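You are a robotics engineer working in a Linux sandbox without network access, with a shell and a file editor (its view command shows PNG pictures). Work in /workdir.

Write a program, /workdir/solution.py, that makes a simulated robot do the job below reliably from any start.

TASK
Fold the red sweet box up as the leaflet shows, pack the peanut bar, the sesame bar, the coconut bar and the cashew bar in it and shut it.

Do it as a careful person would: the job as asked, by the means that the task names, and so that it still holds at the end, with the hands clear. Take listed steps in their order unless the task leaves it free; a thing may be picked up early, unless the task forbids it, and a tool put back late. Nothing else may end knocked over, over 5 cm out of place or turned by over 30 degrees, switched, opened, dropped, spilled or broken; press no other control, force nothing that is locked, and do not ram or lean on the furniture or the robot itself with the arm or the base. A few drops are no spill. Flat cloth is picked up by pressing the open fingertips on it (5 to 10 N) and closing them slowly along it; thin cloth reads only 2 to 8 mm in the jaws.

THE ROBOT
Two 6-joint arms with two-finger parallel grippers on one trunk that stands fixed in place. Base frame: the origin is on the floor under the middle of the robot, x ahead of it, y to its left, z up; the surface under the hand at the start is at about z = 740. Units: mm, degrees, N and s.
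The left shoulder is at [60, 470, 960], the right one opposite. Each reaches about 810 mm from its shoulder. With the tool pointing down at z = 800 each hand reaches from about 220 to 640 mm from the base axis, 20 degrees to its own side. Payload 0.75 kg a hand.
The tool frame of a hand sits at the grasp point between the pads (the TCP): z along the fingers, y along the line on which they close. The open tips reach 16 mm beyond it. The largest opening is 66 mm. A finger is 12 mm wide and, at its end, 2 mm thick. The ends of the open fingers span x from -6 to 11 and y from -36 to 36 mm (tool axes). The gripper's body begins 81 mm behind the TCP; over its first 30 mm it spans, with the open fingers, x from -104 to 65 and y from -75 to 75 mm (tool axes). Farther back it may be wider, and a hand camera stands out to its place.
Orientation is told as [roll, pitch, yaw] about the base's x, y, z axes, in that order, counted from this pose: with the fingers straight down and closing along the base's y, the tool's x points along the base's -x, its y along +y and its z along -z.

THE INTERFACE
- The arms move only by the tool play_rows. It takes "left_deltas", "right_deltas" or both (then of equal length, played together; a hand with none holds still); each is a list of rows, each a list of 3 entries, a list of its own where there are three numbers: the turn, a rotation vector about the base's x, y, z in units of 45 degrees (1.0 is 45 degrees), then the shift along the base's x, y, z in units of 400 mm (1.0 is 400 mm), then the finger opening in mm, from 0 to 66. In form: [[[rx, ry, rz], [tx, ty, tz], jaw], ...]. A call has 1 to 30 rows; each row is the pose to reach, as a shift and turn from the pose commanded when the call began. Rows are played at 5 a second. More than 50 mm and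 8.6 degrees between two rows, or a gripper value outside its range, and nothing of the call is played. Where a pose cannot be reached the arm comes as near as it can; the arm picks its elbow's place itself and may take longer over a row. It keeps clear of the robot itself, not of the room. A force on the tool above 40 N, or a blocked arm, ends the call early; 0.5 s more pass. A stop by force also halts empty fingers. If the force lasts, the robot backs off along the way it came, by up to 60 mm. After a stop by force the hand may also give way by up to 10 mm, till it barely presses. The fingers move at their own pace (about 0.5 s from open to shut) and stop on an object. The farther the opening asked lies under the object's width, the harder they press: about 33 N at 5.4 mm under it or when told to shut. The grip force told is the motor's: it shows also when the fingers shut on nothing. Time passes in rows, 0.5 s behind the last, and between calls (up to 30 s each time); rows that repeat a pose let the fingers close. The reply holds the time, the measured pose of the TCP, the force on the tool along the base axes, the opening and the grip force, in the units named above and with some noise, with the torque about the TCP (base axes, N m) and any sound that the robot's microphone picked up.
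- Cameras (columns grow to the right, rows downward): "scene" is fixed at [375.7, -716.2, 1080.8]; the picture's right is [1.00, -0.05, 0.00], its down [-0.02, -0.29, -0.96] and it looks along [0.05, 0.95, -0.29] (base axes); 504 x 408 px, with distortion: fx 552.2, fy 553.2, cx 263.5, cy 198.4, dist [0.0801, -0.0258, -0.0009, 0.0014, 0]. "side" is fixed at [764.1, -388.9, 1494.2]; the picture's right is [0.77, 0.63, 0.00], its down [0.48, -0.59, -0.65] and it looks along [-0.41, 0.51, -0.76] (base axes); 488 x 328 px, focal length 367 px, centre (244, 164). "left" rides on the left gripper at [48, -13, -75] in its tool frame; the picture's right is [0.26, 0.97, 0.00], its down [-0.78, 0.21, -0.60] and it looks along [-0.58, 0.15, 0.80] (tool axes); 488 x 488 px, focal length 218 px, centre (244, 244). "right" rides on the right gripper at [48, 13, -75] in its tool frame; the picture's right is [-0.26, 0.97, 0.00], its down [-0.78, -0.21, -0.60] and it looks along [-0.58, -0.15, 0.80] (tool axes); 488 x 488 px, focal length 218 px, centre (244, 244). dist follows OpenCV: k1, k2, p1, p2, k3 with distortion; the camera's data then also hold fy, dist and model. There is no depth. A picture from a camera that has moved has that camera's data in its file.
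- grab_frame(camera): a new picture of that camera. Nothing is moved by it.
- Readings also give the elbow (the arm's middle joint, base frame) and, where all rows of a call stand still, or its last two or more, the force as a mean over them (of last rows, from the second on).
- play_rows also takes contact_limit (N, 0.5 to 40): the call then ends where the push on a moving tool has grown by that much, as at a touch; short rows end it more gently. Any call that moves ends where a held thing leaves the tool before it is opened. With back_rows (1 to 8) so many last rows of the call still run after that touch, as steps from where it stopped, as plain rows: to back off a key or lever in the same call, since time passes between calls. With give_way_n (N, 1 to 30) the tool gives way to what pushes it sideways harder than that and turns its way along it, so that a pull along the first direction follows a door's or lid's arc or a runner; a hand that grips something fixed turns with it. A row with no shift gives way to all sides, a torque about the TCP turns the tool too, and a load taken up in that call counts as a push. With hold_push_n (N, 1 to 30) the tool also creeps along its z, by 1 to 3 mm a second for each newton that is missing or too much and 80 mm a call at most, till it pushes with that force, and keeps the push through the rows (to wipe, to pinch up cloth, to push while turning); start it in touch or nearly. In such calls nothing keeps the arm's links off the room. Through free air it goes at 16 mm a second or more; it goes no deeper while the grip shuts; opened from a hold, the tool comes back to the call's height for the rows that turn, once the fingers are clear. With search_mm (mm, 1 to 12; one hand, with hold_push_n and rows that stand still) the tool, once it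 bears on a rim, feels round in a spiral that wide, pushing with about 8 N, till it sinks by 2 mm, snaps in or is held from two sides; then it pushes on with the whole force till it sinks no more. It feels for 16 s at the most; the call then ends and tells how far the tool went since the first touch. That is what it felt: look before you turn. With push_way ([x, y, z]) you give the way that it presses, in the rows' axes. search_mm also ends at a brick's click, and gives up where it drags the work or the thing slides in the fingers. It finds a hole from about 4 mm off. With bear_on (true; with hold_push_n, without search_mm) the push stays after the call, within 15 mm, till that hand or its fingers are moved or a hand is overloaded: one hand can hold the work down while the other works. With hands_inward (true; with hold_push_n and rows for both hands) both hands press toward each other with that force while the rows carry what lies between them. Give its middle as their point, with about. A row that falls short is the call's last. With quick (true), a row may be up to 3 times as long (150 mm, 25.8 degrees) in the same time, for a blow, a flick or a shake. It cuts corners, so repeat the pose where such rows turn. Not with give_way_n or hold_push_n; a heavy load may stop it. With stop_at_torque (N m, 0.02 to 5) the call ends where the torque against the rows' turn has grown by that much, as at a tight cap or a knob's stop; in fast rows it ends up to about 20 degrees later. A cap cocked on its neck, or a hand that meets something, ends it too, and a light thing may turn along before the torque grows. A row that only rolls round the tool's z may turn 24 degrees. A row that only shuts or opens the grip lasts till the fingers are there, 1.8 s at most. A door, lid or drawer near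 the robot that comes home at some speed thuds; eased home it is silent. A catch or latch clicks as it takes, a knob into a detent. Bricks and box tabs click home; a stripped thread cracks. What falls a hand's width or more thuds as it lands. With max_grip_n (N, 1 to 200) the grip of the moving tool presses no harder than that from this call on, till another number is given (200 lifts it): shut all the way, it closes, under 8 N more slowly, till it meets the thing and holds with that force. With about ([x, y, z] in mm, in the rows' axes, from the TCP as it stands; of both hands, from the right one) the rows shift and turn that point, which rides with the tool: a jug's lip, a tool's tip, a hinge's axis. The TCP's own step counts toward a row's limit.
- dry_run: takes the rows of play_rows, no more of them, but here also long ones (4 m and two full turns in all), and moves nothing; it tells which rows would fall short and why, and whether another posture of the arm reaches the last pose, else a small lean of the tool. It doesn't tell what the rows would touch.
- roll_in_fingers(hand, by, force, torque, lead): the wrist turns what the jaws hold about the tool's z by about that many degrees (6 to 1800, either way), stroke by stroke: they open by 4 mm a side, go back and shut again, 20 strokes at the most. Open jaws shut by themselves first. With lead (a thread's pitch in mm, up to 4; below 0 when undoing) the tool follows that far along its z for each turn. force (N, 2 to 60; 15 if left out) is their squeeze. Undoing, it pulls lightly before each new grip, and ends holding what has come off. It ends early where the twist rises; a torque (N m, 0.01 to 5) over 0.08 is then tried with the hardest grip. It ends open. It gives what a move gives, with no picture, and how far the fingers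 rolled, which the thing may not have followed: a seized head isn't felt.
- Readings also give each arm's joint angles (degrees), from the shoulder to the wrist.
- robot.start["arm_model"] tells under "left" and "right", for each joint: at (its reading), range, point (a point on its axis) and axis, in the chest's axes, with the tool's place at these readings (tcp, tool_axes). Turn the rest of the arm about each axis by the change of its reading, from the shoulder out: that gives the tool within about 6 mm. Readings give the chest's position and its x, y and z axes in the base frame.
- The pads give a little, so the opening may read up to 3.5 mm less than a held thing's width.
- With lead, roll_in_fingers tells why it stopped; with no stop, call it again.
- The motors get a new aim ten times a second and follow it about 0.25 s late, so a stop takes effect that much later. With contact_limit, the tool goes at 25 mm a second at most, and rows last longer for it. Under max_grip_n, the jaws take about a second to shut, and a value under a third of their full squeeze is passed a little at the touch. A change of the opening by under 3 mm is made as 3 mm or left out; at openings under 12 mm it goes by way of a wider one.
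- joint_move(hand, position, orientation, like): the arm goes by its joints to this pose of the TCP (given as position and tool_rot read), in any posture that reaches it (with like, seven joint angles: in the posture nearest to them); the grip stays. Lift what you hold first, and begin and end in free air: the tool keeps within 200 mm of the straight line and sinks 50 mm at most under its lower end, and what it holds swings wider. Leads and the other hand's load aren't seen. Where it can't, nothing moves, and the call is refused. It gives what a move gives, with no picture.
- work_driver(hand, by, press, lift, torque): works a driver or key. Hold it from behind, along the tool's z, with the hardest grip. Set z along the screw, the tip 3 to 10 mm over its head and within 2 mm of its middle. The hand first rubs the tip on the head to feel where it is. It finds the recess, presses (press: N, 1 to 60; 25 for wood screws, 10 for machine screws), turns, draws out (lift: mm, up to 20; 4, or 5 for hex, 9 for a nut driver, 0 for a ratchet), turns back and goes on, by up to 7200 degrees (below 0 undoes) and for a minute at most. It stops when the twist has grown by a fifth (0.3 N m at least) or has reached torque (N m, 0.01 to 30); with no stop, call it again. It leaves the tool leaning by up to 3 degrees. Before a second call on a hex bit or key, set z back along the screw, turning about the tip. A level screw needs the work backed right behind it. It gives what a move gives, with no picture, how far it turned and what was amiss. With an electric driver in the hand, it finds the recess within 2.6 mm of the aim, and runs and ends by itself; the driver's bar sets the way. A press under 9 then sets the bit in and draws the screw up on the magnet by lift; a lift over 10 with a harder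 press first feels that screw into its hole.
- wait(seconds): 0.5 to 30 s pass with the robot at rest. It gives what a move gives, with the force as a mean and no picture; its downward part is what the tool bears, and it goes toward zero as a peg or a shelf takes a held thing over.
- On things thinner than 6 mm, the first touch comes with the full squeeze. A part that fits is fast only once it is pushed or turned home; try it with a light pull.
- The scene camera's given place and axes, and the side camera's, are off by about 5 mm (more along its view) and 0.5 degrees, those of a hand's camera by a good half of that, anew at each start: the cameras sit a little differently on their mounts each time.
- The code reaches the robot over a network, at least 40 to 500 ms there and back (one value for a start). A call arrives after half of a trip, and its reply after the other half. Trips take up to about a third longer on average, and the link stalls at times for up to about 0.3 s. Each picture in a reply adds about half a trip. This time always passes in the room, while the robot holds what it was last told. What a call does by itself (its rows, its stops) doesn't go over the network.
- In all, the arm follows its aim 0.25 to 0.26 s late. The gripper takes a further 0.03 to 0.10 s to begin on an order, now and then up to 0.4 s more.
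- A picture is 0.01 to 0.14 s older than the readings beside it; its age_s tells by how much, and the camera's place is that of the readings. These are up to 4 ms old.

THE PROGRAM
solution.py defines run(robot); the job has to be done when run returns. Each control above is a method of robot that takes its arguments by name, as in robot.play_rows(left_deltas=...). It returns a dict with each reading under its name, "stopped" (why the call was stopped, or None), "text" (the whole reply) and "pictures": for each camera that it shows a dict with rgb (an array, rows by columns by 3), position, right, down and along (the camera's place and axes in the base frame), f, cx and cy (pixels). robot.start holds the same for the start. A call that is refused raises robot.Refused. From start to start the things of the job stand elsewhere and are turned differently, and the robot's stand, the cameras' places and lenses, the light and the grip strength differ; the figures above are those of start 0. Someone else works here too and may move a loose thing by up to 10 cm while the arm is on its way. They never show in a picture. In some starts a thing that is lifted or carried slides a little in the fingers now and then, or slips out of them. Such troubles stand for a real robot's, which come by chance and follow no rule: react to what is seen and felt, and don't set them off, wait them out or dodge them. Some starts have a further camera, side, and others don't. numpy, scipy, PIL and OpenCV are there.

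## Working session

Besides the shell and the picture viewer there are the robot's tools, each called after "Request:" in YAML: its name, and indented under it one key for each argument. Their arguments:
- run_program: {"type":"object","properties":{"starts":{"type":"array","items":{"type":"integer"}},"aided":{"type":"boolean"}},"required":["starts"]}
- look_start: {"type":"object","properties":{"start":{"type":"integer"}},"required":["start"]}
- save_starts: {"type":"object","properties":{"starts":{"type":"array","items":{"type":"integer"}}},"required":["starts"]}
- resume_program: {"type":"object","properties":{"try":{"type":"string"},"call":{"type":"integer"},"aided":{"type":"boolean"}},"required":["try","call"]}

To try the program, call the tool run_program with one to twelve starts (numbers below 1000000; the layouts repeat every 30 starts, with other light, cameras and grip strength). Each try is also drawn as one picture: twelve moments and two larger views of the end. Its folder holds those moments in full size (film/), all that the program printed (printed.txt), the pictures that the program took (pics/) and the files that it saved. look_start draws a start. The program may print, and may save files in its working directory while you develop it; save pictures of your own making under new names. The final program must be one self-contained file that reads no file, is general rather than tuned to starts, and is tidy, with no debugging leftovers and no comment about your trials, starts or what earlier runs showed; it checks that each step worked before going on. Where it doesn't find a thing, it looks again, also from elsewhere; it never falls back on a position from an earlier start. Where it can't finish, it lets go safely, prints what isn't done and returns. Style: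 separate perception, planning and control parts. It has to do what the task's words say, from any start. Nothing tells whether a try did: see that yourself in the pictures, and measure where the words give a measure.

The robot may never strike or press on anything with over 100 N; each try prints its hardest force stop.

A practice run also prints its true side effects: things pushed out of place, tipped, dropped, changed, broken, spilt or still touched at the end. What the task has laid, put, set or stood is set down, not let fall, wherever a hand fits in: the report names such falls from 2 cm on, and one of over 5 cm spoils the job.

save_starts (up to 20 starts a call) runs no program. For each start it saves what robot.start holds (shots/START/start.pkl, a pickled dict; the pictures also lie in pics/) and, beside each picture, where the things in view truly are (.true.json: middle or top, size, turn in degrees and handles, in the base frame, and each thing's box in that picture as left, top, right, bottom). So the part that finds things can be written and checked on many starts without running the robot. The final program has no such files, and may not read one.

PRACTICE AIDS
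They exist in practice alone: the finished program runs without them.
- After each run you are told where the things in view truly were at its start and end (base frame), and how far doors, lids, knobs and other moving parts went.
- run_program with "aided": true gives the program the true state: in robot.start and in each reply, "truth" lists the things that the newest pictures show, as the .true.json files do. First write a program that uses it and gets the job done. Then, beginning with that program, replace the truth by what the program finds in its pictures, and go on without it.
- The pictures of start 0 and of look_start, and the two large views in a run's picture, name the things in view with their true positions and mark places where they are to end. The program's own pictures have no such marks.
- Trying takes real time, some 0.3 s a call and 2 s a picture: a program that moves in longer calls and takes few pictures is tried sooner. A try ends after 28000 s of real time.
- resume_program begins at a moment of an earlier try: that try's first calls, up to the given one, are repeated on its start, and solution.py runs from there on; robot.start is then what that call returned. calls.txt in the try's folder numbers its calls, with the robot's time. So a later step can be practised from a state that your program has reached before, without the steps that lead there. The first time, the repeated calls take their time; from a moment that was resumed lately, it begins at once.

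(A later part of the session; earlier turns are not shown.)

```bash
cd /workdir && cat src/70_job.py; cat dev/dbg.py
```

```text
class Skills(Folds):
    """Adds the handling of the bars, which are soft and are gripped lightly."""

    def hover(self, name, goal):
        """Bring a hand over a bar and see it from there; returns the grasp and where the bar is."""
        bar = self.bars.pop(name)
        try:
            for _ in range(3):
                grasp = choose_grasp(self.world, bar, goal, self.room())
                if not grasp:
                    raise Trouble(f"no hand can take the {name}")
                self.bars[name] = bar
                self.travel(grasp.hand, grasp.taking(bar).shifted(45 * UP), within=4)
                del self.bars[name]
                found = find_bar([self.rig.view(grasp.hand), self.rig.view("scene")], name, bar)
                if not found:
                    raise Trouble(f"the {name} is not where it was")
                if found.off(bar) < 15:
                    return grasp, Bar(*found.p, bar.yaw + wrap(found.yaw - bar.yaw, 180))
                bar = found
            raise Trouble(f"the {name} does not lie still")
        finally:
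            self.bars[name] = bar

    def has_bar(self, hand):
        return abs(self.rig.arms[hand].gap - BAR[1]) < 6

    def lay_down(self, hand, pose):
        self.rig.move({hand: pose.shifted(3 * UP)}, 20, within=1.2)
        self.follow(hand, [pose.but(push=-3 * UP)], step=3)
        opened = pose.but(jaw=BAR[1] + 7, load=None)
        self.rig.move({hand: [opened] * 3 + [opened.shifted(60 * UP)]}, 20, max_grip_n=200)

    def move_bar(self, name, goal):
        """Take a bar and lay it down; goal() tells where, as the box is then seen."""
        rig = self.rig
        grasp, bar = self.hover(name, goal())
        hand, take, held = grasp.hand, grasp.taking(bar), grasp.holding(bar)
        rig.move({hand: [take.shifted(18 * UP), take]}, 15, within=2)
        if rig.pose(hand).at[2] > take.at[2] + 5:
            raise Trouble(f"the fingers do not get down beside the {name}")
        rig.move({hand: [take.but(jaw=0)] * 7}, free=False, max_grip_n=5)
        if not self.has_bar(hand):
            raise Trouble(f"the fingers missed the {name}")
        del self.bars[name]
        above = UP * (56 if goal().p[2] > TABLE else 28)
        try:
            rig.move({hand: held.shifted(26 * UP)}, 15)
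            self.travel(hand, grasp.laying(goal()).shifted(above), within=4)
        except Trouble:
            if self.has_bar(hand):
                self.travel(hand, held.shifted(26 * UP))
                self.lay_down(hand, held)
            raise
        if not self.has_bar(hand):
            raise Trouble(f"the {name} slipped from the fingers")
        views = [rig.view(hand), rig.view("scene")]
        carried = Bar(*rig.pose(hand).at - grasp.HEIGHT * UP, goal().yaw)
        found = find_bar(views[:1], name, carried, 0.25)
        slid = carried.R[:, 0] * (carried.R[:, 0] @ (found.p - carried.p) if found and found.off(carried) < 30 else 0)
        self.world.update(views, [])
        place = grasp.laying(goal()).shifted(-slid)
        if place.shifted(above).off(rig.goal(hand)) > 6:
            self.travel(hand, place.shifted(above), within=4)
        self.lay_down(hand, place)
        self.bars[name] = goal()

    def park(self, name, area, later):
        """Lay a bar on bare table outside the work area, from where it can be packed in the box as that is later."""
        bar, others = self.bars[name], np.vstack([BALL, *(b.outline() for n, b in self.bars.items() if n != name)])
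        hands = [hand for hand in HANDS if best_grasp(self.world, hand, bar, bar, self.room())]
        spots = [spot for spot in parking_spots(bar, (area, self.cluttered, others[:, :2]), (22, 12, 34))
                 if any(SIGN[hand] * spot.p[1] > -100 for hand in hands)]
        for spot in spots[:20]:
            if (choose_grasp(self.world, bar, spot, self.room())
                    and choose_grasp(self.world, spot, slot(later, 0), Room(later, others), 10)):
                return self.move_bar(name, lambda: spot)
        between_hands = Bar(310, 0, TABLE + CARD, 90)
        if len(hands) == 1 and self.box["right side"] < 20 and cKDTree(others).query(between_hands.outline())[0].min() > 20:
            return self.move_bar(name, lambda: between_hands)
        raise Trouble(f"there is no room to put the {name} aside")


# ======================================================================= the job

class Job:
    """The steps in their order, each looked at before the next one."""

    SLOTS = (62, -62, 21, -21)

    def __init__(self, robot):
        self.skills = Skills(Rig(robot))
        self.stations, self.to_do = [], ["fold the box", "pack the four bars", "shut the lid"]

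    @property
    def box(self):
        return self.skills.box

    def attempt(self, action, *arguments):
        """Run an action; if it goes wrong, let go.  Tells whether it ran to its end."""
        try:
            action(*arguments)
            return True
        except Trouble as trouble:
            print(f"Trouble in {action.__name__}: {trouble}")
            self.skills.let_go()
            return False

    def achieve(self, least, action, *arguments, watch=()):
        """Repeat an action, a little more strongly each time, until the creases are seen at these angles or more."""
        def short():
            return [name for name, angle in least.items() if self.box[name] < angle]

        creases, more = [name for name in (*least, *watch) if name in PANELS], 0
        for _ in range(5):
            if more > 2 or (more and not short()):
                break
            self.make_ready()
            more += self.attempt(action, *arguments, more)
            self.skills.look(creases)
            if short():
                self.skills.look(creases, thorough=True)
        if short() or not more:
            raise Trouble("these creases do not stay folded: " + ", ".join(least))

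    def make_ready(self):
        """Get the bars out of the way and the box to its place, also when someone has moved either."""
        skills, station = self.skills, self.stations[0]
        for _ in range(14):
            area = work_area(self.box, self.stations)
            near = cKDTree(area)
            in_the_way = [name for name, bar in skills.bars.items() if len(self.stations) > 1
                          and near.query(bar.outline()[:, :2])[0].min() < 10]
            if in_the_way:
                skills.let_go()
                if not self.attempt(skills.park, in_the_way[0], area, self.stations[-1].box):
                    skills.survey()
            elif not station.holds(self.box):
                skills.let_go()
                self.attempt(skills.carry if self.box["right side"] > 60 else skills.drag, station.place)
            else:
                return
            skills.look()
        raise Trouble("the box cannot be brought to a place where it can be folded")

    def fold(self):
        skills, self.stations = self.skills, stations(self.box)
        self.achieve({"left side": 7, "right side": 7}, skills.break_edges)
        for hand in ("right", "left"):
            self.achieve({hand + " side": 78}, skills.raise_side, hand, watch=(hand + " front ear", hand + " back ear"))
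        for hand in HANDS:
            self.achieve({hand + " front ear": 62, hand + " back ear": 62}, skills.fold_ears, hand)
        del self.stations[0]
        self.achieve({"front": 7}, skills.tip_base)
        self.achieve({"curl": 45}, skills.crease_inner_wall, watch=("front", "inner"))
        self.achieve({"front": 42}, skills.raise_front, watch=("inner",))
        self.achieve({"front": 82}, skills.lock_front, watch=("top", "inner"))
        for name, angle in (("front", 89.3), ("top", 86), ("inner", 93), ("left side", 89), ("right side", 89),
                            ("left front ear", 89.5), ("right front ear", 89.5)):
            skills.world.expect(name, angle, 1)
        self.achieve({"back": 32}, skills.raise_back, watch=("lid", "flap"))
        del self.stations[0]
        for side in HANDS:
            self.achieve({side + " wing": 50}, skills.fold_wing, side, watch=("back", "lid"))
            self.achieve({side + " wing": 88}, skills.double_wing, side, watch=("back", "lid"))
        self.achieve({"flap": 48}, skills.fold_flap, watch=("back", "lid"))

    def packed(self):
        """The bars that were last seen inside the box, with their places across it."""
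        spots = {name: self.box.local(self.skills.bars[name].p) for name in self.skills.seen}
        return {name: v for name, (u, v, w) in spots.items() if abs(u) < 45 and abs(v) < 88 and w < 25}

    def pack(self):
        skills = self.skills
        for _ in range(12):
            packed = self.packed()
            loose = [name for name in HUES if name not in packed]
            if not loose:
                return
            if loose[0] not in skills.bars:
                skills.survey()
                if loose[0] not in skills.bars:
                    raise Trouble(f"the {loose[0]} is not to be seen")
                continue
            self.make_ready()
            v = max(self.SLOTS, key=lambda v: min([30] + [abs(v - other) for other in packed.values()]))
            moved = self.attempt(skills.move_bar, loose[0], lambda: slot(self.box, v))
            skills.look(("back", "lid"))
            if not moved or not set(self.packed()) >= {loose[0], *packed}:
                skills.survey()
        raise Trouble("not all bars could be laid in the box")

    def run(self):
        self.skills.get_bearings()
        for part in (self.fold, self.pack, self.shut):
            part()
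            del self.to_do[0]

    def shut(self):
        self.achieve({"back": 83, "lid": 83}, self.skills.shut_lid)


def run(robot):
    rig = Rig(robot)
    blanks = find_blank([rig.view(name, robot.start["pictures"][name]) for name in ("scene", *HANDS)])
    job = Job(Mirror(robot) if blanks and blanks[0].p[1] > 0 else robot)
    try:
        job.run()
        print("The box is folded, packed and shut.")
    except Trouble as trouble:
        print(f"Giving up, because {trouble}. Not done: {', '.join(job.to_do)}.")
        try:
            job.skills.let_go()
        except Trouble as further:
            print(f"A hand could not draw back: {further}")
import pickle,time,traceback,base64
np.set_printoptions(precision=1,suppress=True,linewidth=220)
def log(*a): open('out.txt','a').write(' '.join(f'{x:.1f}' if isinstance(x,float) else str(x) for x in a)+'\n')
def print(*a): log('PRINT',*a)
SHORT={'front wall':'front','wall top':'top','inner wall':'inner','back wall':'back','lid flap':'flap','left lid wing':'left wing','right lid wing':'right wing'}
def ab(n): return ''.join(w[0] for w in n.split()) if ' ' in n else n
def swap(n): return ' '.join(OTHER.get(w,w) for w in n.split())
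class D: spy=None; job=None; mirrored=False; k=0; skip=0; state=None; stop_at=None; save=True; override=None; t0=time.process_time(); verbose=True; y0=0; limit=1e9; calibrated=lambda S:None
class Stop(Exception): pass
class Spy:
    """wraps the real robot: counts calls, keeps truth, logs odd lines"""
    def __init__(s,robot,n=0): s.r=robot; s.start=robot.start; s.Refused=robot.Refused; s.n=n; s.T={}; s.t=0; s.note(robot.start); D.spy=s
    def note(s,r):
        s.t=r.get('time_s',s.t)
        for t in r.get('truth') or []:
            n=t['name'].replace('red sweet box','').strip(); n=SHORT.get(n,n) or 'box'; s.T[n]=dict(t,n=s.n)
    def __getattr__(s,k):
        def f(**a):
            if s.t>D.limit: raise Stop()
            try: r=getattr(s.r,k)(**a)
            except s.Refused as e: s.n+=1; log('  !refused',s.n,str(e)[:200]); raise
            s.n+=1; s.note(r)
            ex=[l[:110] for l in r['text'].split('\n') if l and not l.startswith(('time_s','left_','right_','chest','left joints allow','right joints allow','taken','stops so far'))]
            if r['stopped'] and 'left the tool' in r['stopped'] and not any('ound' in l for l in ex): log('  !slip',s.n)
            elif ex or r['stopped']: log('  !call',s.n,'stopped',r['stopped'],ex)
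            return r
        return f
def truth(since=None):
    """angles, box (x,y,yaw), bars, in the program's frame, from replies since this call"""
    s=D.spy; since=s.n if since is None else since; m=-1 if D.mirrored else 1; T={n:t for n,t in s.T.items() if t['n']>=since}
    A={(swap(n) if D.mirrored else n):t['now'] for n,t in T.items() if n in PANELS and 'now' in t}
    b=T.get('box'); box=b and (b['centre'][0],m*b['centre'][1],m*wrap(b['yaw']+90),b.get('tilt'))
    return A,box,{n:(t['centre'][0],m*t['centre'][1],t['centre'][2],m*t['yaw'],t.get('tilt')) for n,t in T.items() if n in HUES}
def tr(since=None):
    A,b,_=truth(since); return ' '.join(f'{ab(n)}:{A[n]:.0f}' for n in PANELS if abs(A.get(n,0))>0.7)+(f' box({b[0]:.0f},{b[1]:.0f},{b[2]:.0f})'+(f' TILT{b[3]}' if b[3] else '') if b else '')
def compare(S,since,tag):
    A,b,bars=truth(since); B=S.box; s=''
    for n in list(PANELS)[1:]:
        if abs(B[n])>2 or abs(A.get(n,0))>2:
            e=B[n]-A[n] if n in A else 0
            if n in ('top','inner') and 'top' in A and 'inner' in A: e=(B['curl']-A['top']-A['inner'])*(n=='inner')
            s+=f' {ab(n)}:{B[n]:.0f}'+(f'/{A[n]:.0f}'+'!'*int(abs(e)>6) if n in A else '')
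    s+=f' box({B.p[0]:.0f},{B.p[1]:.0f},{B.yaw:.0f})'+(f'/({b[0]:.0f},{b[1]:.0f},{b[2]:.0f})' if b else '')
    for n,bar in S.bars.items():
        if n in bars:
            t=bars[n]; e=np.hypot(bar.p[0]-t[0],bar.p[1]-t[1]); a=wrap(bar.yaw-t[3],180)
            if e>6 or abs(a)>8 or t[4]: s+=f' {n[:4]}!{e:.0f}mm,{a:.0f}deg,tilt{t[4]}'
    s+=''.join(f' {n[:4]}?' for n in HUES if n not in S.seen)
    log(D.spy.n,tag,s)
    if D.override:
        for n,a in A.items():
            if n!='base' and abs(B[n]-a)>D.override and not (n in('top','inner') and abs(B['curl']-A.get('top',B['top'])-A.get('inner',B['inner']))<D.override): S.world.expect(n,a,1); log('   override',n)
def show(rig,tag=''):
    s=''; B=rig.world.box
    for h in HANDS:
        g=rig.goal(h); p=rig.pose(h,g.point)
        if h in rig.holds and not (g.push[2]<-15 and g.jaw==0 and np.linalg.norm(p.at-g.at)<4): s+=f" {h[0]}{np.int32(B.local(p.at))} e{np.int32(np.round((p.at-g.at)@B.R))} p{np.int32(g.push@B.R)} f{np.int32(rig.arms[h].force@B.R)} g{rig.arms[h].gap:.0f}"
    if D.verbose: log('   ',D.spy.n,tag,s,tr())
def around(cls,name):
    def deco(f):
        old=getattr(cls,name)
        def g(self,*a,**k): return f(lambda:old(self,*a,**k),self,*a,**k)
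        g.__name__=name; setattr(cls,name,g)
    return deco
def plain(o):
    if isinstance(o,(Pose,Bar,Chain,Arm,World,Station,Box)): return ('@',type(o).__name__,plain(o.__dict__))
    if isinstance(o,dict): return {k:plain(v) for k,v in o.items()}
    if isinstance(o,list): return [plain(v) for v in o]
    return o
def unplain(o):
    if isinstance(o,tuple) and len(o)==3 and isinstance(o[0],str) and o[0]=='@':
        C=globals()[o[1]]; x=C.__new__(C); x.__dict__.update(unplain(o[2])); return x
    if isinstance(o,dict): return {k:unplain(v) for k,v in o.items()}
    if isinstance(o,list): return [unplain(v) for v in o]
    return o
def checkpoint(job):
    S=job.skills; r=S.rig
    if D.save: pickle.dump(plain(dict(n=D.spy.n,k=D.k,mirrored=D.mirrored,job={k:v for k,v in job.__dict__.items() if k!='skills'},skills={k:v for k,v in S.__dict__.items() if k not in('rig','world')},rig={k:v for k,v in r.__dict__.items() if k not in('robot','reply')})),open(f'{D.spy.n}.ck','wb'))
def apply_state(job,d):
    d=unplain(pickle.loads(d)); job.__dict__.update(d['job']); job.skills.__dict__.update(d['skills']); job.skills.rig.__dict__.update(d['rig']); job.skills.world=job.skills.rig.world
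@around(Job,'__init__')
def _(go,job,robot): D.mirrored=isinstance(robot,Mirror); go(); D.job=job; log('mirrored',D.mirrored)
def stage(go,job,name):
    D.k+=1
    if D.k<D.skip: return
    if D.k==D.skip: apply_state(job,D.state)
    if D.stop_at and D.k>=D.stop_at: checkpoint(job); raise Stop()
    log(f'=== {D.k} {name} n={D.spy.n} t={D.spy.t:.0f} cpu={time.process_time()-D.t0:.0f}'); return go()
@around(Job,'achieve')
def _(go,job,least,action,*a,**k): return stage(go,job,action.__name__+' '+' '.join(map(str,a)))
@around(Job,'pack')
def _(go,job): return stage(go,job,'pack')
@around(Job,'attempt')
def _(go,job,action,*a):
    checkpoint(job); log(D.spy.n,'>>',action.__name__,*[x for x in a if isinstance(x,(str,int)) or np.size(x)==3]); return go()
@around(Moves,'get_bearings')
def _(go,S):
    if D.skip: return
    go(); D.y0=S.box.p[1]; compare(S,0,'bearings'); log('  errors',S.world.x[:6],S.world.x[18:24]); D.calibrated(S)
@around(Moves,'look')
def _(go,S,creases=(),thorough=False):
    n=D.spy.n+1; go(); compare(S,n,f'look{"+"*thorough} m{D.matches}')
@around(Moves,'survey')
def _(go,S,views=None):
    go(); log(D.spy.n,'survey',{n[:4]:(int(b.p[0]),int(b.p[1]),int(b.p[2]),int(b.yaw)) for n,b in S.bars.items()})
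    if D.save: pickle.dump(S.cluttered,open(f'clutter{D.spy.n}.pkl','wb'))
@around(World,'update')
def _(go,W,views,names):
    if D.save: pickle.dump(dict(n=D.spy.n,ids=[v.id for v in views],names=names,x=W.x,cov=W.cov),open('updates.pkl','ab'))
    D.matches=go(); return D.matches
@around(Moves,'dwell')
def _(go,S,seconds=7): go(); show(S.rig,'dwell')
@around(Moves,'drive')
def _(go,S,*a,**k): f=go(); show(S.rig,'drive'); return f
@around(Moves,'follow')
def _(go,S,*a,**k):
    go()
    if D.verbose>1 and not any(f.name=='drive' for f in traceback.extract_stack(limit=6)): show(S.rig,'follow')
D.views=0
@around(Rig,'view')
def _(go,rig,name,picture=None):
    v=go(); v.id=D.views; D.views+=1
    if D.save and D.job: pickle.dump(dict(id=v.id,name=name,pic=dict(rgb=np.ascontiguousarray(v.rgb),position=v.told_eye,right=v.told_R[:,0],down=v.told_R[:,1],along=v.told_R[:,2],f=v.focal[0],fy=v.focal[1],cx=v.centre[0]+.5,cy=v.centre[1]+.5,dist=v.dist),q=v.q,gap=v.gap,x=rig.world.x,cov=rig.world.cov,T=truth(),n=D.spy.n,qs={h:(a.q,a.gap) for h,a in rig.arms.items()},bars=plain(D.job.skills.bars),chains={h:a.chain.__dict__ for h,a in rig.arms.items()}),open('views.pkl','ab'))
    return v
def check_rows(rig,rows,free):
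    W=rig.world; B=W.box; msg=''; bars=[b.outline() for b in D.job.skills.bars.values()]; tree=cKDTree(np.vstack(bars+[BALL]))
    for h,ps in rows.items():
        q=rig.arms[h].q; worst={}; q4=999; o=OTHER[h]
        for k,p in enumerate(ps):
            q,miss=W.joints(h,p.tcp,p.R,q); q4=min(q4,abs(q[4]))
            if k%2 and k!=len(ps)-1: continue
            P=p.outline()
            d={'stand':np.maximum(P[:,0]-STAND_FRONT,P[:,2]-STAND_TOP).min()-8,'table':P[-len(GRIPPER):,2].min()-TABLE-10,'hand':cKDTree((rows[o][k] if o in rows else rig.goal(o)).outline()).query(P,distance_upper_bound=80)[0].min()-15,'leaflet':np.maximum(612+0.55*(P[:,2]-TABLE)-P[:,0],abs(P[:,1]-D.y0)-190).min()}
            if p.jaw!=Grasp.OPENING and p.load is None and abs(p.jaw-BAR[1]-7)>.1 and not any(f.name=='move_bar' for f in traceback.extract_stack(limit=7)): d['bar']=tree.query(P,distance_upper_bound=30)[0].min()-5
            if free and k>2: d.update({n:x+1.4 for n,x in zip(PANELS,B.distances(P))})
            for n,x in d.items(): worst[n]=min(worst.get(n,1e9),x)
            m=np.minimum(q-W.chains[h].limits[0],W.chains[h].limits[1]-q); j=f'limit{m.argmin()}'; worst[j]=min(worst.get(j,1e9),m.min()-4)
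        bad={ab(n):round(float(x)) for n,x in worst.items() if x<-.5}
        if q4<12: bad['q4']=round(q4)
        if bad: msg+=f' {h} {bad}'
    if msg: log('   ? call',D.spy.n+1,[f.name for f in traceback.extract_stack() if f.name in vars(Folds) or f.name in vars(Moves) or f.name in vars(Skills)][-2:],msg)
_run=run
def run(robot):
    try:
        if CK:
            D.state=base64.b64decode(CK); d=pickle.loads(D.state); D.skip=d['k']; robot=Spy(robot,d['n'])
            if 'arm_model' not in robot.start: robot.start={**robot.start,**pickle.loads(base64.b64decode(MODEL))}
            job=Job(Mirror(robot) if d['mirrored'] else robot); apply_state(job,D.state); job.run(); log('DONE')
        else: _run(Spy(robot))
    except Stop: log('STOPPED as planned')
    except Exception: log(traceback.format_exc())
    log(f'END n={D.spy.n} t={D.spy.t:.0f} cpu={time.process_time()-D.t0:.0f}')
```

```bash
cd /workdir && cat runs/047_start0/out.txt | cut -c1-230
```

```text
mirrored True
23 survey {'pean': (467, -300, 740, 3), 'sesa': (579, -405, 740, 68), 'coco': (351, 150, 740, 11), 'cash': (486, 173, 740, 118)}
23 bearings  box(390,-113,-21)/(389,-110,-20) pean!5mm,-1deg,tilt3 cash!7mm,-1deg,tilt0
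  errors [-0.2 -0.  -0.5  2.2 -1.4  1.7] [ 0.1 -0.2  0.3 -1.9  0.5 -1. ]
=== 1 break_edges  n=23 t=38 cpu=7
23 >> park peanut bar
    37 follow  r[ 144 -181    5] e[-2 -1 -2] p[ 0  0 -2] f[0 0 3] g34  box(389,-110,-20)
45 look m852  box(390,-114,-21)/(389,-110,-20) cash!7mm,-1deg,tilt0
45 >> park coconut bar
    59 follow  l[-238  253    7] e[0 1 0] p[ 0  0 -2] f[ 2 -1 10] g34  box(389,-110,-20)
66 look m667  box(389,-114,-21)/(389,-110,-20) cash!7mm,-1deg,tilt0
66 >> park cashew bar
    77 follow  l[  3 311   4] e[-1  0 -2] p[ 0  0 -2] f[-9  1  4] g33  box(389,-110,-20)
83 look m674  box(389,-114,-21)/(389,-110,-20)
83 >> drag [338. -42.   0.]
104 look m863  box(357,-42,-11)/(358,-39,-11) pean!6mm,1deg,tilt0 sesa?
104 >> drag [338. -42.   0.]
121 look m841  box(348,-39,-8)/(349,-36,-8) pean!6mm,0deg,tilt0 sesa?
121 >> drag [338. -42.   0.]
140 look m846  box(346,-39,-8)/(347,-36,-7) pean!6mm,0deg,tilt0 sesa?
140 >> drag [338. -42.   0.]
158 look m849  box(345,-40,-7)/(346,-36,-6) pean!7mm,-0deg,tilt0 sesa?
158 >> drag [338. -42.   0.]
177 look m841  box(344,-41,-6)/(346,-38,-6) pean!7mm,-0deg,tilt0 sesa?
177 >> drag [338. -42.   0.]
195 look m856  box(343,-41,-5)/(346,-37,-5) pean!6mm,1deg,tilt0 sesa?
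195 >> drag [338. -42.   0.]
214 look m863  box(342,-41,-5)/(345,-37,-4) pean!7mm,1deg,tilt0 sesa?
214 >> break_edges 0
    232 dwell  l[-12 124  20] e[-13 -12  -1] p[  0 -11  -3] f[-5 11  2] g66 r[  -8 -126   21] e[-8 10  0] p[ 0 11 -3] f[ -3 -10   2] g66 ls:12 rs:7 box(344,-41,-4)
240 look m823  ls:10/12 rs:7/7 box(341,-45,-4)/(344,-41,-4) sesa?
249 look+ m946  ls:10/12 rs:7/7 box(342,-45,-4)/(344,-41,-4) sesa?
249 >> break_edges 1
    263 dwell  r[   0 -133   23] e[0 3 1] p[ 0 13 -4] f[ -3 -17   7] g66 ls:12 rs:42 box(344,-42,-4)
272 look m762  ls:10/12 rs:21/22 box(340,-43,-4)/(343,-39,-4) sesa?
=== 2 raise_side right n=272 t=438 cpu=40
272 >> raise_side right 0
    280 follow  r[  0 -77  23] e[-1  1  2] p[ 0  4 -5] f[ -7 -14  15] g65 ls:12 rs:141 rfe:-12 rbe:-11 box(343,-39,-4)
    281 dwell  r[ -1 -76  21] e[-1  2  0] p[ 0  4 -5] f[-3 -8 10] g66 ls:12 rs:145 rfe:-25 rbe:-25 box(343,-39,-4)
    282 follow  r[   1 -115   30] e[1 0 0] p[0 0 0] f[ 6  5 -8] g66 ls:12 rs:86 rfe:-11 rbe:-11 box(343,-39,-4)
291 look m906  ls:11/12 rs:84/86 rfe:-11/-11 rbe:-10/-11 box(340,-41,-4)/(342,-38,-4)
=== 3 raise_side left n=291 t=480 cpu=43
291 >> raise_side left 0
    301 follow  l[-1 78 22] e[-2  0  1] p[ 0 -4 -5] f[-11  17  17] g66 ls:143 lfe:-15 lbe:-15 rs:85 rfe:-11 rbe:-11 box(342,-37,-4)
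    302 dwell  l[-1 76 20] e[-1 -2 -1] p[ 0 -4 -5] f[-6 11 11] g66 ls:149 lfe:-37 lbe:-37 rs:85 rfe:-11 rbe:-11 box(343,-37,-4)
    303 follow  l[  0 115  30] e[ 0 -1  1] p[0 0 0] f[ 8 -7 -7] g66 ls:88 lfe:-18 lbe:-18 rs:85 rfe:-11 rbe:-11 box(343,-37,-4)
312 look m910  ls:86/87 lfe:-16/-18 lbe:-16/-18 rs:86/85 rfe:-10/-11 rbe:-9/-11 box(340,-43,-4)/(342,-38,-4) pean!7mm,1deg,tilt0 sesa?
=== 4 fold_ears left n=312 t=526 cpu=46
312 >> fold_ears left 0
    325 follow  l[-36  83  24] e[0 3 0] p[0 0 1] f[-2  4  9] g2 ls:88 lfe:136 lbe:-18 rs:85 rfe:-11 rbe:-11 box(343,-36,-4)
    326 dwell  l[-36  83  24] e[0 3 0] p[0 0 1] f[0 0 8] g2 r[ 25 -20   6] e[0 3 3] p[  0   0 -17] f[-4 -4 28] g0 ls:88 lfe:136 lbe:-18 rs:85 rfe:-11 rbe:-11 box(343,-36,-4)
    327 follow  l[-63  74  24] e[1 3 0] p[0 0 1] f[ 1  0 -9] g2 r[ 25 -20   6] e[0 3 3] p[  0   0 -17] f[-5 -7 28] g0 ls:87 lfe:80 rs:85 rfe:-11 rbe:-11 box(343,-36,-4)
    341 follow  l[35 80 25] e[0 0 1] p[0 0 1] f[ 12 -12  -4] g2 r[-22 -21   6] e[2 3 2] p[  0   0 -17] f[-5 -7 28] g0 ls:87 lfe:80 lbe:134 rs:85 rfe:-11 rbe:-11 box(342,-38,-4)
    342 dwell  l[35 80 25] e[-1  0  1] p[0 0 1] f[ 6 -6 -5] g2 r[-22 -21   6] e[2 3 3] p[  0   0 -17] f[-2 -5 27] g0 ls:87 lfe:80 lbe:135 rs:85 rfe:-11 rbe:-11 box(342,-38,-4)
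    343 follow  l[65 72 26] e[0 0 1] p[0 0 1] f[-14  14   1] g2 r[-22 -21   6] e[2 3 3] p[  0   0 -17] f[-3 -5 27] g0 ls:86 lfe:80 lbe:79 rs:85 rfe:-11 box(342,-37,-4)
352 look m861  ls:86/86 lfe:81/80 lbe:79/79 rs:85/85 rfe:-10/-11 rbe:-11/-11 box(337,-44,-4)/(340,-40,-4) pean!7mm,1deg,tilt0 sesa?
=== 5 fold_ears right n=352 t=632 cpu=49
352 >> fold_ears right 0
    364 follow  r[-34 -82  25] e[ 2 -1  0] p[0 0 1] f[ 7 10 -6] g2 ls:86 lfe:80 lbe:79 rs:84 rfe:136 rbe:-11 box(341,-41,-4)
    365 dwell  l[27 22  6] e[ 3 -1  3] p[  0   0 -17] f[-2  3 26] g0 r[-34 -83  25] e[ 1 -2  0] p[0 0 1] f[ 5  8 -9] g2 ls:86 lfe:80 lbe:79 rs:84 rfe:136 rbe:-11 box(341,-42,-4)
    366 follow  l[27 22  6] e[ 3 -2  2] p[  0   0 -17] f[-2  4 26] g0 r[-63 -73  26] e[ 1 -2  0] p[0 0 1] f[  4   6 -11] g2 ls:86 lfe:80 lbe:79 rs:84 rfe:79 box(341,-42,-4)
    380 follow  l[-22  21   6] e[ 2 -2  2] p[  0   0 -17] f[-4  7 29] g0 r[ 35 -81  23] e[-1  0 -1] p[0 0 1] f[ 6  8 -6] g2 ls:86 lfe:80 lbe:79 rs:85 rfe:79 rbe:135 box(339,-41,-4)
    381 dwell  l[-22  21   6] e[ 2 -2  2] p[  0   0 -17] f[-3  6 29] g0 r[ 35 -82  23] e[-1 -1 -1] p[0 0 1] f[ 4  5 -9] g2 ls:86 lfe:80 lbe:79 rs:85 rfe:79 rbe:136 box(339,-41,-4)
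    382 follow  l[-22  21   6] e[ 2 -2  2] p[  0   0 -17] f[-3  6 28] g0 r[ 64 -73  24] e[-1 -1 -1] p[0 0 1] f[ -9 -10   0] g2 ls:86 lfe:80 lbe:79 rs:85 rbe:80 box(339,-41,-4)
391 look m869  ls:87/86 lfe:81/80 lbe:80/79 rs:85/85 rfe:80/79 rbe:81/80 box(335,-42,-5)/(338,-39,-4) pean!7mm,1deg,tilt0 sesa?
=== 6 tip_base  n=391 t=734 cpu=53
391 >> carry [376.  25. -83.]
    397 follow  r[-65  49  26] e[0 0 1] p[0 0 0] f[-2 -9  1] g2 lfe:80 rs:84 rfe:79 rbe:80 box(378,30,-83) TILT1
405 look m879  ls:89 lfe:81/80 lbe:79/79 rs:87/84 rfe:80/79 rbe:80/80 box(376,26,-83)/(378,30,-83) pean!6mm,2deg,tilt0
405 >> tip_base 0
    416 follow  r[   0 -102   66] e[1 0 0] p[0 0 1] f[18 -8 -1] g2 front:33 ls:86 lfe:80 rs:87 rfe:80 rbe:80 box(377,39,-83) TILT33
    417 dwell  r[   0 -102   66] e[1 0 0] p[0 0 1] f[12 -5  0] g2 front:33 ls:86 lfe:80 rs:87 rfe:81 rbe:80 box(377,39,-83) TILT33
    419 follow  r[  25 -102   22] e[0 0 0] p[0 0 0] f[-10   7  -4] g2 front:16 top:1 lfe:80 rs:88 rfe:80 rbe:80 box(379,29,-83)
427 look m709  front:18/16 ls:89/86 lfe:80/80 lbe:79/79 rs:89/86 rfe:80/80 rbe:79/80 box(377,24,-83)/(379,29,-83) pean!6mm,2deg,tilt0
=== 7 crease_inner_wall  n=427 t=807 cpu=57
427 >> crease_inner_wall 0
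    437 follow  l[-99   0  43] e[3 1 0] p[0 0 0] f[5 3 3] g2 front:21 top:11 inner:5 back:9 lfe:80 lbe:79 rfe:80 rbe:80 box(379,28,-83) TILT9
    438 follow  l[-107   -5    5] e[-3 -6 -6] p[ -3   0 -10] f[-11 -10  13] g2 r[82 -2  3] e[-6 -2  0] p[  0   0 -19] f[ 0 -2 24] g0 top:118 inner:8 lfe:80 lbe:79 rfe:80 rbe:80 box(374,33,-82)
    439 dwell  l[-107   -5    5] e[-3 -6 -7] p[ -3   0 -10] f[-8 -7 10] g2 r[82 -2  3] e[-6 -2  0] p[  0   0 -19] f[ 0 -2 23] g0 top:118 inner:8 lfe:80 lbe:79 rfe:80 rbe:80 box(374,33,-82)
    440 follow  l[-90  -4  42] e[-2 -5 -3] p[ 3  0 -1] f[-26 -12   3] g2 r[82 -2  3] e[-6 -2  0] p[  0   0 -19] f[ 0 -2 25] g0 front:49 top:73 back:3 lfe:82 lbe:79 rfe:81 rbe:80 box(374,33,-82) TILT3
    441 dwell  l[-89  -4  43] e[-1 -5 -3] p[ 3  0 -1] f[-20 -10   4] g2 r[82 -2  3] e[-5 -2  0] p[  0   0 -19] f[ 0 -2 24] g0 front:51 top:71 back:2 lfe:82 lbe:79 rfe:82 rbe:80 box(375,33,-82) TILT3
    442 follow  l[-102   -5   30] e[ 2 -5 -3] p[0 0 0] f[14  7 -4] g2 r[82 -2  3] e[-6 -2  0] p[  0   0 -19] f[ 0 -2 25] g0 front:29 top:67 back:2 lfe:80 lbe:79 rfe:80 rbe:80 box(375,33,-82) TILT2
447 look m285  front:27/26 top:24/67 inner:49/0 ls:88/84 lfe:80/80 lbe:79/79 rs:88/83 rfe:80/80 rbe:79/80 box(374,27,-83)/(375,33,-82) pean!6mm,2deg,tilt0 pean? sesa?
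=== 8 raise_front  n=447 t=857 cpu=60
447 >> raise_front 0
    458 follow  l[-92   0  11] e[ 0  1 -1] p[0 0 0] f[-6 -6  5] g66 front:26 top:67 ls:84 lfe:80 lbe:79 rs:83 rfe:80 rbe:80 box(374,30,-82)
    459 drive  l[-85   0  21] e[ 1 -1 -1] p[4 0 0] f[-3  0 -9] g66 front:44 top:67 ls:84 lfe:80 lbe:79 rs:83 rfe:80 rbe:80 box(374,30,-82)
    460 drive  l[-81   0  24] e[-2 -1 -3] p[ 4  0 -1] f[-6 -2 -9] g66 front:52 top:67 ls:83 lfe:82 lbe:79 rs:82 rfe:81 rbe:80 box(374,30,-82)
    461 drive  l[-71   0  29] e[ 0 -1 -1] p[ 6  0 -2] f[-12  -4   7] g66 front:73 top:67 ls:82 lfe:86 lbe:79 rs:81 rfe:86 rbe:80 box(374,30,-82)
    462 drive  l[-64   0  31] e[ 1  0 -1] p[ 7  0 -3] f[-13  -5   7] g66 front:87 top:65 ls:82 lfe:96 lbe:79 rs:81 rfe:97 rbe:80 box(374,30,-82)
    463 dwell  l[-62   0  31] e[ 3  0 -1] p[ 7  0 -3] f[-10  -3   5] g66 front:90 top:64 ls:82 lfe:100 lbe:79 rs:82 rfe:101 rbe:80 box(374,30,-82)
    464 follow  l[-88   0  23] e[2 1 1] p[0 0 0] f[ 8  6 -8] g66 front:51 top:64 ls:82 lfe:81 lbe:79 rs:82 rfe:80 rbe:80 box(374,30,-82)
469 look m206  front:53/51 top:27/64 inner:46/0! ls:86/82 lfe:80/81 lbe:79/79 rs:87/82 rfe:80/80 rbe:79/80 box(373,27,-83)/(374,30,-82) pean!6mm,2deg,tilt0 pean? sesa?
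=== 9 lock_front  n=469 t=898 cpu=62
469 >> lock_front 0
    480 follow  l[-81  39  21] e[-2  0 -1] p[ 0  0 -1] f[-6 -6  4] g66 front:51 top:64 ls:82 lfe:80 lbe:79 rfe:80 rbe:80 box(373,28,-82)
    481 drive  l[-76  39  23] e[-1 -1 -2] p[ 2  0 -1] f[-3 -1  4] g66 front:58 top:64 ls:81 lfe:82 lbe:79 rfe:82 rbe:80 box(373,28,-82)
    483 drive  l[-68  39  27] e[ 1 -1 -1] p[ 3  0 -1] f[0 0 2] g66 front:77 top:64 ls:81 lfe:87 lbe:79 rfe:87 rbe:80 box(373,28,-82)
    484 drive  l[-66  39  27] e[ 0 -1 -1] p[ 3  0 -1] f[-2  0  4] g66 front:82 top:64 ls:81 lfe:88 lbe:79 rfe:90 rbe:80 box(373,28,-82)
    485 follow  l[-64  39  28] e[1 0 0] p[ 3  0 -1] f[0 1 4] g36 front:85 top:62 ls:82 lfe:92 lbe:79 rfe:92 rbe:80 box(373,28,-82)
    486 drive  l[-65  39  27] e[ 1  0 -1] p[ 2  0 -2] f[-3 -1 -5] g33 front:85 top:69 inner:2 ls:82 lfe:92 lbe:79 rfe:92 rbe:80 box(373,28,-82)
    487 drive  l[-65  40  30] e[1 0 2] p[ 1  0 -3] f[-3 -1 -3] g33 front:86 top:69 inner:3 ls:83 lfe:94 lbe:79 rfe:94 rbe:80 box(373,28,-82)
    488 drive  l[-65  39  28] e[0 0 1] p[ 0  0 -5] f[-1 -2 -2] g30 front:84 top:85 inner:5 ls:87 lfe:90 lbe:79 rfe:90 rbe:80 box(373,28,-82)
    489 drive  l[-66  40  27] e[-1  0  0] p[ 0  0 -6] f[-9 -7  8] g28 front:83 top:96 inner:6 ls:90 lfe:89 lbe:79 rfe:89 rbe:80 box(373,28,-82)
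  !slip 490
    492 drive  l[-64  40  25] e[2 0 0] p[ 0  0 -8] f[-8 -5 15] g25 front:87 top:99 inner:22 ls:91 lfe:89 lbe:79 rfe:89 rbe:80 box(373,28,-82)
  !slip 493
    497 drive  l[-63  39  22] e[ 2  0 -1] p[-2  0 -5] f[16 10 -1] g22 front:88 top:98 inner:43 ls:91 lfe:90 lbe:79 rfe:90 rbe:80 box(373,28,-82)
    498 drive  l[-62  39  22] e[2 0 1] p[-2  0 -4] f[-8 -7 10] g18 front:88 top:98 inner:58 ls:91 lfe:90 lbe:79 rfe:90 rbe:80 box(373,28,-82)
    502 drive  l[-60  39  22] e[3 0 1] p[-6  0 -4] f[7 0 9] g18 front:88 top:98 inner:59 ls:91 lfe:90 lbe:79 rfe:90 rbe:80 box(373,28,-82)
    506 drive  l[-59  38  22] e[ 4 -1  1] p[-14   0  -1] f[23  3  0] g17 front:88 top:96 inner:62 ls:91 lfe:90 lbe:79 rfe:90 rbe:80 box(372,29,-82)
    507 follow  l[-60  38  22] e[ 4 -1  1] p[-14   0  -1] f[22  3 -1] g17 front:88 top:96 inner:62 ls:91 lfe:90 lbe:79 rfe:90 rbe:80 box(372,29,-82)
    508 follow  l[-60  39  22] e[0 0 0] p[ 0  0 -7] f[-9 -5 14] g17 front:88 top:95 inner:63 ls:91 lfe:90 lbe:79 rfe:90 rbe:80 box(372,29,-82)
513 look m341  front:90/88 top:62/95 inner:120/63! ls:88/91 lfe:79/90! lbe:79/79 rs:90/90 rfe:80/90! rbe:79/80 box(370,24,-82)/(372,29,-82) pean!6mm,2deg,tilt0 pean? sesa?
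   override left front ear
   override top
   override inner
   override right front ear
    519 dwell  l[-61  42  22] e[0 1 0] p[ 0  0 -7] f[-5 -3 16] g17 r[-52 -59  44] e[ 3 -2 -4] p[ 0  0 -3] f[ 4 -3  3] g0 front:88 top:95 inner:64 ls:91 lfe:90 lbe:79 rs:90 rfe:90 rbe:80 box(372,29,-82)
    521 dwell  l[-61  42  22] e[0 1 0] p[ 0  0 -9] f[-4 -4 14] g17 r[-52 -59  43] e[ 3 -2 -5] p[ 0  0 -9] f[-3  1  9] g0 front:88 top:95 inner:64 ls:91 lfe:90 lbe:79 rs:90 rfe:90 rbe:80 box(372,29,-82)
    523 dwell  l[-62  42  22] e[ 0  1 -1] p[  0   0 -13] f[-8 -5 20] g17 r[-53 -59  43] e[ 2 -2 -5] p[  0   0 -15] f[-3  0 19] g0 front:88 top:95 inner:64 ls:91 lfe:90 lbe:79 rs:90 rfe:90 rbe:80 box(372,29,-82)
    525 dwell  r[-53 -59  43] e[ 2 -2 -5] p[  0   0 -19] f[ 7 -3 20] g0 front:88 top:95 inner:64 ls:91 lfe:90 lbe:79 rs:90 rfe:90 rbe:80 box(372,29,-82)
    527 dwell  r[-53 -59  43] e[ 2 -2 -5] p[  0   0 -22] f[ 0  0 23] g0 front:88 top:95 inner:64 ls:91 lfe:90 lbe:79 rs:90 rfe:90 rbe:80 box(372,29,-82)
536 look m498  front:63/51! top:86/70 inner:93/36! ls:89/89 lfe:89/85 lbe:79/79 rs:90/86 rfe:89/84 rbe:79/80 box(371,30,-82)/(371,36,-82) pean!6mm,1deg,tilt0 sesa?
   override top
   override front
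   override inner
545 look+ m890  front:54/51 top:70/70 inner:36/36 ls:90 lfe:89/85 lbe:81 rs:90/86 rfe:89/84 rbe:80/80 box(370,31,-82)/(371,36,-82) sesa?
545 >> lock_front 1
    555 follow  l[-80  40  21] e[-1  0 -1] p[ 0  0 -1] f[-7 -7  3] g66 front:51 top:70 inner:36 ls:88 lfe:85 lbe:79 rfe:84 rbe:80 box(372,36,-82)
    556 drive  l[-75  39  24] e[ 0 -1 -1] p[ 2  0 -1] f[-2  0  3] g66 front:64 top:70 inner:36 ls:87 lfe:86 lbe:79 rfe:85 rbe:80 box(372,36,-82)
    557 drive  l[-68  39  26] e[ 1  0 -1] p[ 4  0 -1] f[0 1 3] g66 front:80 top:68 inner:36 ls:87 lfe:88 lbe:79 rfe:88 rbe:80 box(372,36,-82)
    558 drive  l[-65  39  27] e[ 0  0 -1] p[ 4  0 -1] f[-2  0  4] g66 front:87 top:67 inner:36 ls:87 lfe:89 lbe:79 rfe:93 rbe:80 box(372,36,-82)
    559 follow  l[-63  40  31] e[2 0 3] p[ 4  0 -1] f[-6 -1 -4] g30 front:91 top:66 inner:36 ls:87 lfe:92 lbe:79 rfe:96 rbe:80 box(372,36,-82)
    560 drive  l[-65  40  28] e[1 0 1] p[ 3  0 -2] f[-12  -7   4] g27 front:88 top:69 inner:37 ls:87 lfe:90 lbe:79 rfe:92 rbe:80 box(372,36,-82)
    561 drive  l[-65  40  28] e[0 0 1] p[ 3  0 -4] f[-9 -5  6] g27 front:88 top:71 inner:37 ls:87 lfe:89 lbe:79 rfe:92 rbe:80 box(372,36,-82)
    562 drive  l[-64  40  25] e[1 0 0] p[ 3  0 -5] f[-9 -5  5] g25 front:90 top:84 inner:40 ls:88 lfe:92 lbe:79 rfe:94 rbe:80 box(372,36,-82)
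    563 drive  l[-64  40  24] e[1 1 1] p[ 4  0 -6] f[-13  -7   9] g22 front:91 top:93 inner:47 ls:90 lfe:92 lbe:79 rfe:93 rbe:80 box(372,36,-82)
  !slip 564
    569 drive  l[-64  41  23] e[0 1 2] p[  5   0 -11] f[-3  1 22] g18 front:90 top:98 inner:57 ls:90 lfe:90 lbe:79 rfe:90 rbe:80 box(372,36,-82)
    573 drive  l[-62  41  23] e[2 1 2] p[  4   0 -14] f[-1  2 22] g18 front:90 top:98 inner:57 ls:90 lfe:90 lbe:79 rfe:90 rbe:80 box(372,35,-82)
    577 drive  l[-61  41  23] e[3 1 2] p[  0   0 -14] f[ 1  0 10] g16 front:88 top:97 inner:60 ls:90 lfe:90 lbe:79 rfe:90 rbe:80 box(372,35,-82)
    578 follow  l[-61  41  23] e[3 1 2] p[  0   0 -14] f[ 2  1 10] g16 front:88 top:97 inner:60 ls:90 lfe:90 lbe:79 rfe:90 rbe:80 box(372,36,-82)
    579 follow  l[-61  41  23] e[0 0 0] p[ 0  0 -7] f[-9 -5 13] g16 front:88 top:97 inner:61 ls:90 lfe:90 lbe:79 rfe:90 rbe:80 box(372,36,-82)
584 look m345  front:89/88 top:62/97 inner:120/61! ls:91/90 lfe:89/90 lbe:80/79 rs:91/90 rfe:89/90 rbe:80/80 box(371,31,-83)/(372,35,-82) pean? sesa?
   override top
   override inner
    588 dwell  l[-62  39  23] e[0 0 0] p[ 0  0 -7] f[-4 -2 15] g16 r[-53 -58  43] e[ 2 -1 -5] p[ 0  0 -3] f[-1 -1  8] g0 front:88 top:96 inner:61 ls:90 lfe:90 lbe:79 rs:90 rfe:90 rbe:79 box(372,35,-82)
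    590 dwell  l[-62  39  23] e[0 0 0] p[ 0  0 -9] f[-9 -6 15] g16 r[-53 -58  43] e[ 2 -1 -5] p[ 0  0 -9] f[ 9 -4 14] g0 front:88 top:96 inner:61 ls:90 lfe:90 lbe:79 rs:90 rfe:90 rbe:79 box(372,35,-82)
    592 dwell  l[-62  40  23] e[0 0 0] p[  0   0 -13] f[-9 -8 21] g16 r[-54 -58  43] e[ 1  0 -5] p[  0   0 -15] f[-2  0 22] g0 front:88 top:97 inner:61 ls:90 lfe:90 lbe:79 rs:90 rfe:90 rbe:79 box(372,35,-82)
    594 dwell  r[-54 -58  43] e[ 1  0 -5] p[  0   0 -19] f[ 3 -2 25] g0 front:88 top:97 inner:61 ls:90 lfe:90 lbe:79 rs:90 rfe:90 rbe:79 box(372,35,-82)
    596 dwell  r[-54 -58  43] e[ 1  0 -5] p[  0   0 -22] f[ 1 -2 30] g0 front:88 top:97 inner:61 ls:90 lfe:90 lbe:79 rs:90 rfe:90 rbe:79 box(372,35,-82)
    598 dwell  r[-54 -58  43] e[ 1 -1 -5] p[  0   0 -25] f[12 -6 32] g0 front:88 top:97 inner:61 ls:90 lfe:90 lbe:79 rs:90 rfe:90 rbe:79 box(372,35,-82)
607 look m532  front:52/52 top:59/70 inner:50/36 ls:91/89 lfe:89/85 lbe:81/79 rs:90/86 rfe:89/84 rbe:80/79 box(371,37,-83)/(371,41,-82) sesa?
616 look+ m846  front:54/52 top:66/70 inner:40/36 ls:91 lfe:88/85 lbe:81 rs:90/86 rfe:89/84 rbe:80/79 box(370,37,-82)/(371,41,-82) sesa?
616 >> carry [376.  25. -83.]
    625 follow  r[ 11 -96  24] e[ 0  0 -2] p[0 0 0] f[-15   9   0] g2 front:51 top:70 inner:36 lfe:85 lbe:79 rs:90 rfe:87 rbe:79 box(378,30,-83)
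632 look m574  front:53/51 top:67/70 inner:40/36 ls:91 lfe:87/85 lbe:81/79 rs:90/86 rfe:89/84 rbe:80/79 box(376,25,-83)/(378,30,-83) pean!7mm,3deg,tilt0 sesa?
632 >> lock_front 2
    642 follow  l[-81  40  21] e[-1  1  0] p[ 0  0 -1] f[-7 -7  3] g66 front:51 top:70 inner:36 ls:88 lfe:85 lbe:79 rfe:84 rbe:79 box(378,30,-83)
    643 drive  l[-76  40  24] e[-1  1 -1] p[ 2  0 -1] f[-2  0  3] g66 front:63 top:70 inner:36 ls:87 lfe:86 lbe:79 rfe:85 rbe:79 box(378,30,-83)
    644 drive  l[-69  40  27] e[1 1 0] p[ 4  0 -1] f[0 2 2] g66 front:82 top:68 inner:36 ls:86 lfe:88 lbe:79 rfe:88 rbe:79 box(378,30,-83)
    645 drive  l[-65  40  28] e[0 1 0] p[ 5  0 -1] f[-2  1  4] g66 front:89 top:66 inner:36 ls:86 lfe:91 lbe:79 rfe:95 rbe:79 box(378,30,-83)
    646 follow  l[-63  40  32] e[2 1 4] p[ 5  0 -1] f[-8 -1 -4] g29 front:91 top:66 inner:36 ls:87 lfe:94 lbe:79 rfe:96 rbe:79 box(378,30,-83)
    648 drive  l[-66  40  28] e[0 1 1] p[ 4  0 -4] f[-11  -6   3] g27 front:88 top:69 inner:37 ls:87 lfe:90 lbe:79 rfe:93 rbe:79 box(378,30,-83)
    649 drive  l[-66  40  28] e[0 0 1] p[ 4  0 -6] f[-10  -5   7] g27 front:88 top:71 inner:37 ls:87 lfe:90 lbe:79 rfe:93 rbe:79 box(378,30,-83)
    650 drive  l[-64  40  25] e[1 1 0] p[ 4  0 -7] f[-12  -6   8] g25 front:91 top:84 inner:40 ls:88 lfe:93 lbe:79 rfe:94 rbe:79 box(378,30,-83)
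    651 drive  l[-65  39  22] e[ 0  0 -1] p[ 5  0 -8] f[-13  -7   7] g22 front:90 top:96 inner:46 ls:90 lfe:90 lbe:79 rfe:90 rbe:79 box(379,30,-83)
  !slip 652
    654 drive  l[-64  39  22] e[0 0 1] p[ 5  0 -7] f[-5  0 18] g17 front:89 top:97 inner:58 ls:90 lfe:90 lbe:79 rfe:90 rbe:79 box(379,29,-83)
    658 drive  l[-61  39  22] e[2 0 1] p[ 4  0 -9] f[-13  -6  15] g18 front:89 top:97 inner:59 ls:90 lfe:90 lbe:79 rfe:90 rbe:79 box(378,29,-83)
    662 drive  l[-60  39  22] e[ 4 -1  1] p[-1  0 -9] f[14  8  6] g17 front:88 top:96 inner:62 ls:90 lfe:90 lbe:79 rfe:90 rbe:79 box(378,29,-83)
    663 follow  l[-60  39  23] e[3 0 1] p[-1  0 -9] f[14  7  7] g16 front:88 top:95 inner:63 ls:90 lfe:90 lbe:79 rfe:90 rbe:79 box(378,29,-83)
    664 follow  l[-60  39  23] e[0 0 0] p[ 0  0 -7] f[-11  -7  14] g16 front:88 top:95 inner:63 ls:90 lfe:90 lbe:79 rfe:90 rbe:79 box(378,29,-83)
669 look m375  front:90/88 top:62/95 inner:120/63! ls:92/90 lfe:87/90 lbe:81/79 rs:91/90 rfe:89/90 rbe:80/79 box(377,24,-83)/(378,29,-83) pean!7mm,3deg,tilt0 pean? sesa?
   override top
   override inner
    675 dwell  l[-61  38  22] e[0 0 0] p[ 0  0 -7] f[-4 -2 14] g17 r[-51 -58  42] e[ 4 -1 -6] p[ 0  0 -3] f[13 -7  7] g0 front:88 top:95 inner:64 ls:90 lfe:90 lbe:79 rs:90 rfe:90 rbe:79 box(378,29,-83)
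    677 dwell  l[-61  38  22] e[0 0 0] p[ 0  0 -9] f[-6 -4 17] g17 r[-51 -58  41] e[ 4 -1 -7] p[ 0  0 -9] f[11 -6 13] g0 front:88 top:95 inner:64 ls:90 lfe:90 lbe:79 rs:90 rfe:90 rbe:79 box(378,29,-83)
    679 dwell  l[-62  39  22] e[0 0 0] p[  0   0 -13] f[-10  -8  20] g17 r[-51 -58  41] e[ 4 -1 -7] p[  0   0 -15] f[12 -5 21] g0 front:88 top:95 inner:64 ls:90 lfe:90 lbe:79 rs:90 rfe:90 rbe:79 box(378,29,-83)
    681 dwell  r[-52 -58  41] e[ 3 -1 -7] p[  0   0 -19] f[ 3 -2 24] g0 front:88 top:95 inner:64 ls:90 lfe:90 lbe:79 rs:90 rfe:90 rbe:79 box(378,29,-83)
    683 dwell  r[-52 -58  41] e[ 3  0 -7] p[  0   0 -22] f[ 0 -1 29] g0 front:88 top:95 inner:64 ls:90 lfe:90 lbe:79 rs:90 rfe:90 rbe:79 box(378,29,-83)
    685 dwell  r[-52 -58  41] e[ 3  0 -7] p[  0   0 -25] f[14 -7 30] g0 front:88 top:95 inner:64 ls:90 lfe:90 lbe:79 rs:90 rfe:90 rbe:79 box(378,29,-83)
694 look m518  front:65/52! top:49/70 inner:46/36! ls:92/89 lfe:87/85 lbe:81/79 rs:90/86 rfe:89/84 rbe:80/79 box(376,30,-83)/(377,35,-83) pean!7mm,3deg,tilt0
   override top
   override front
   override inner
703 look+ m900  front:53/52 top:70/70 inner:37/36 ls:91 lfe:85/85 lbe:81 rs:90/86 rfe:89/84 rbe:80/79 box(376,30,-83)/(377,35,-83) sesa?
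PRINT Giving up, because these creases do not stay folded: front. Not done: fold the box, pack the four bars, shut the lid.
END n=703 t=1287 cpu=91
```

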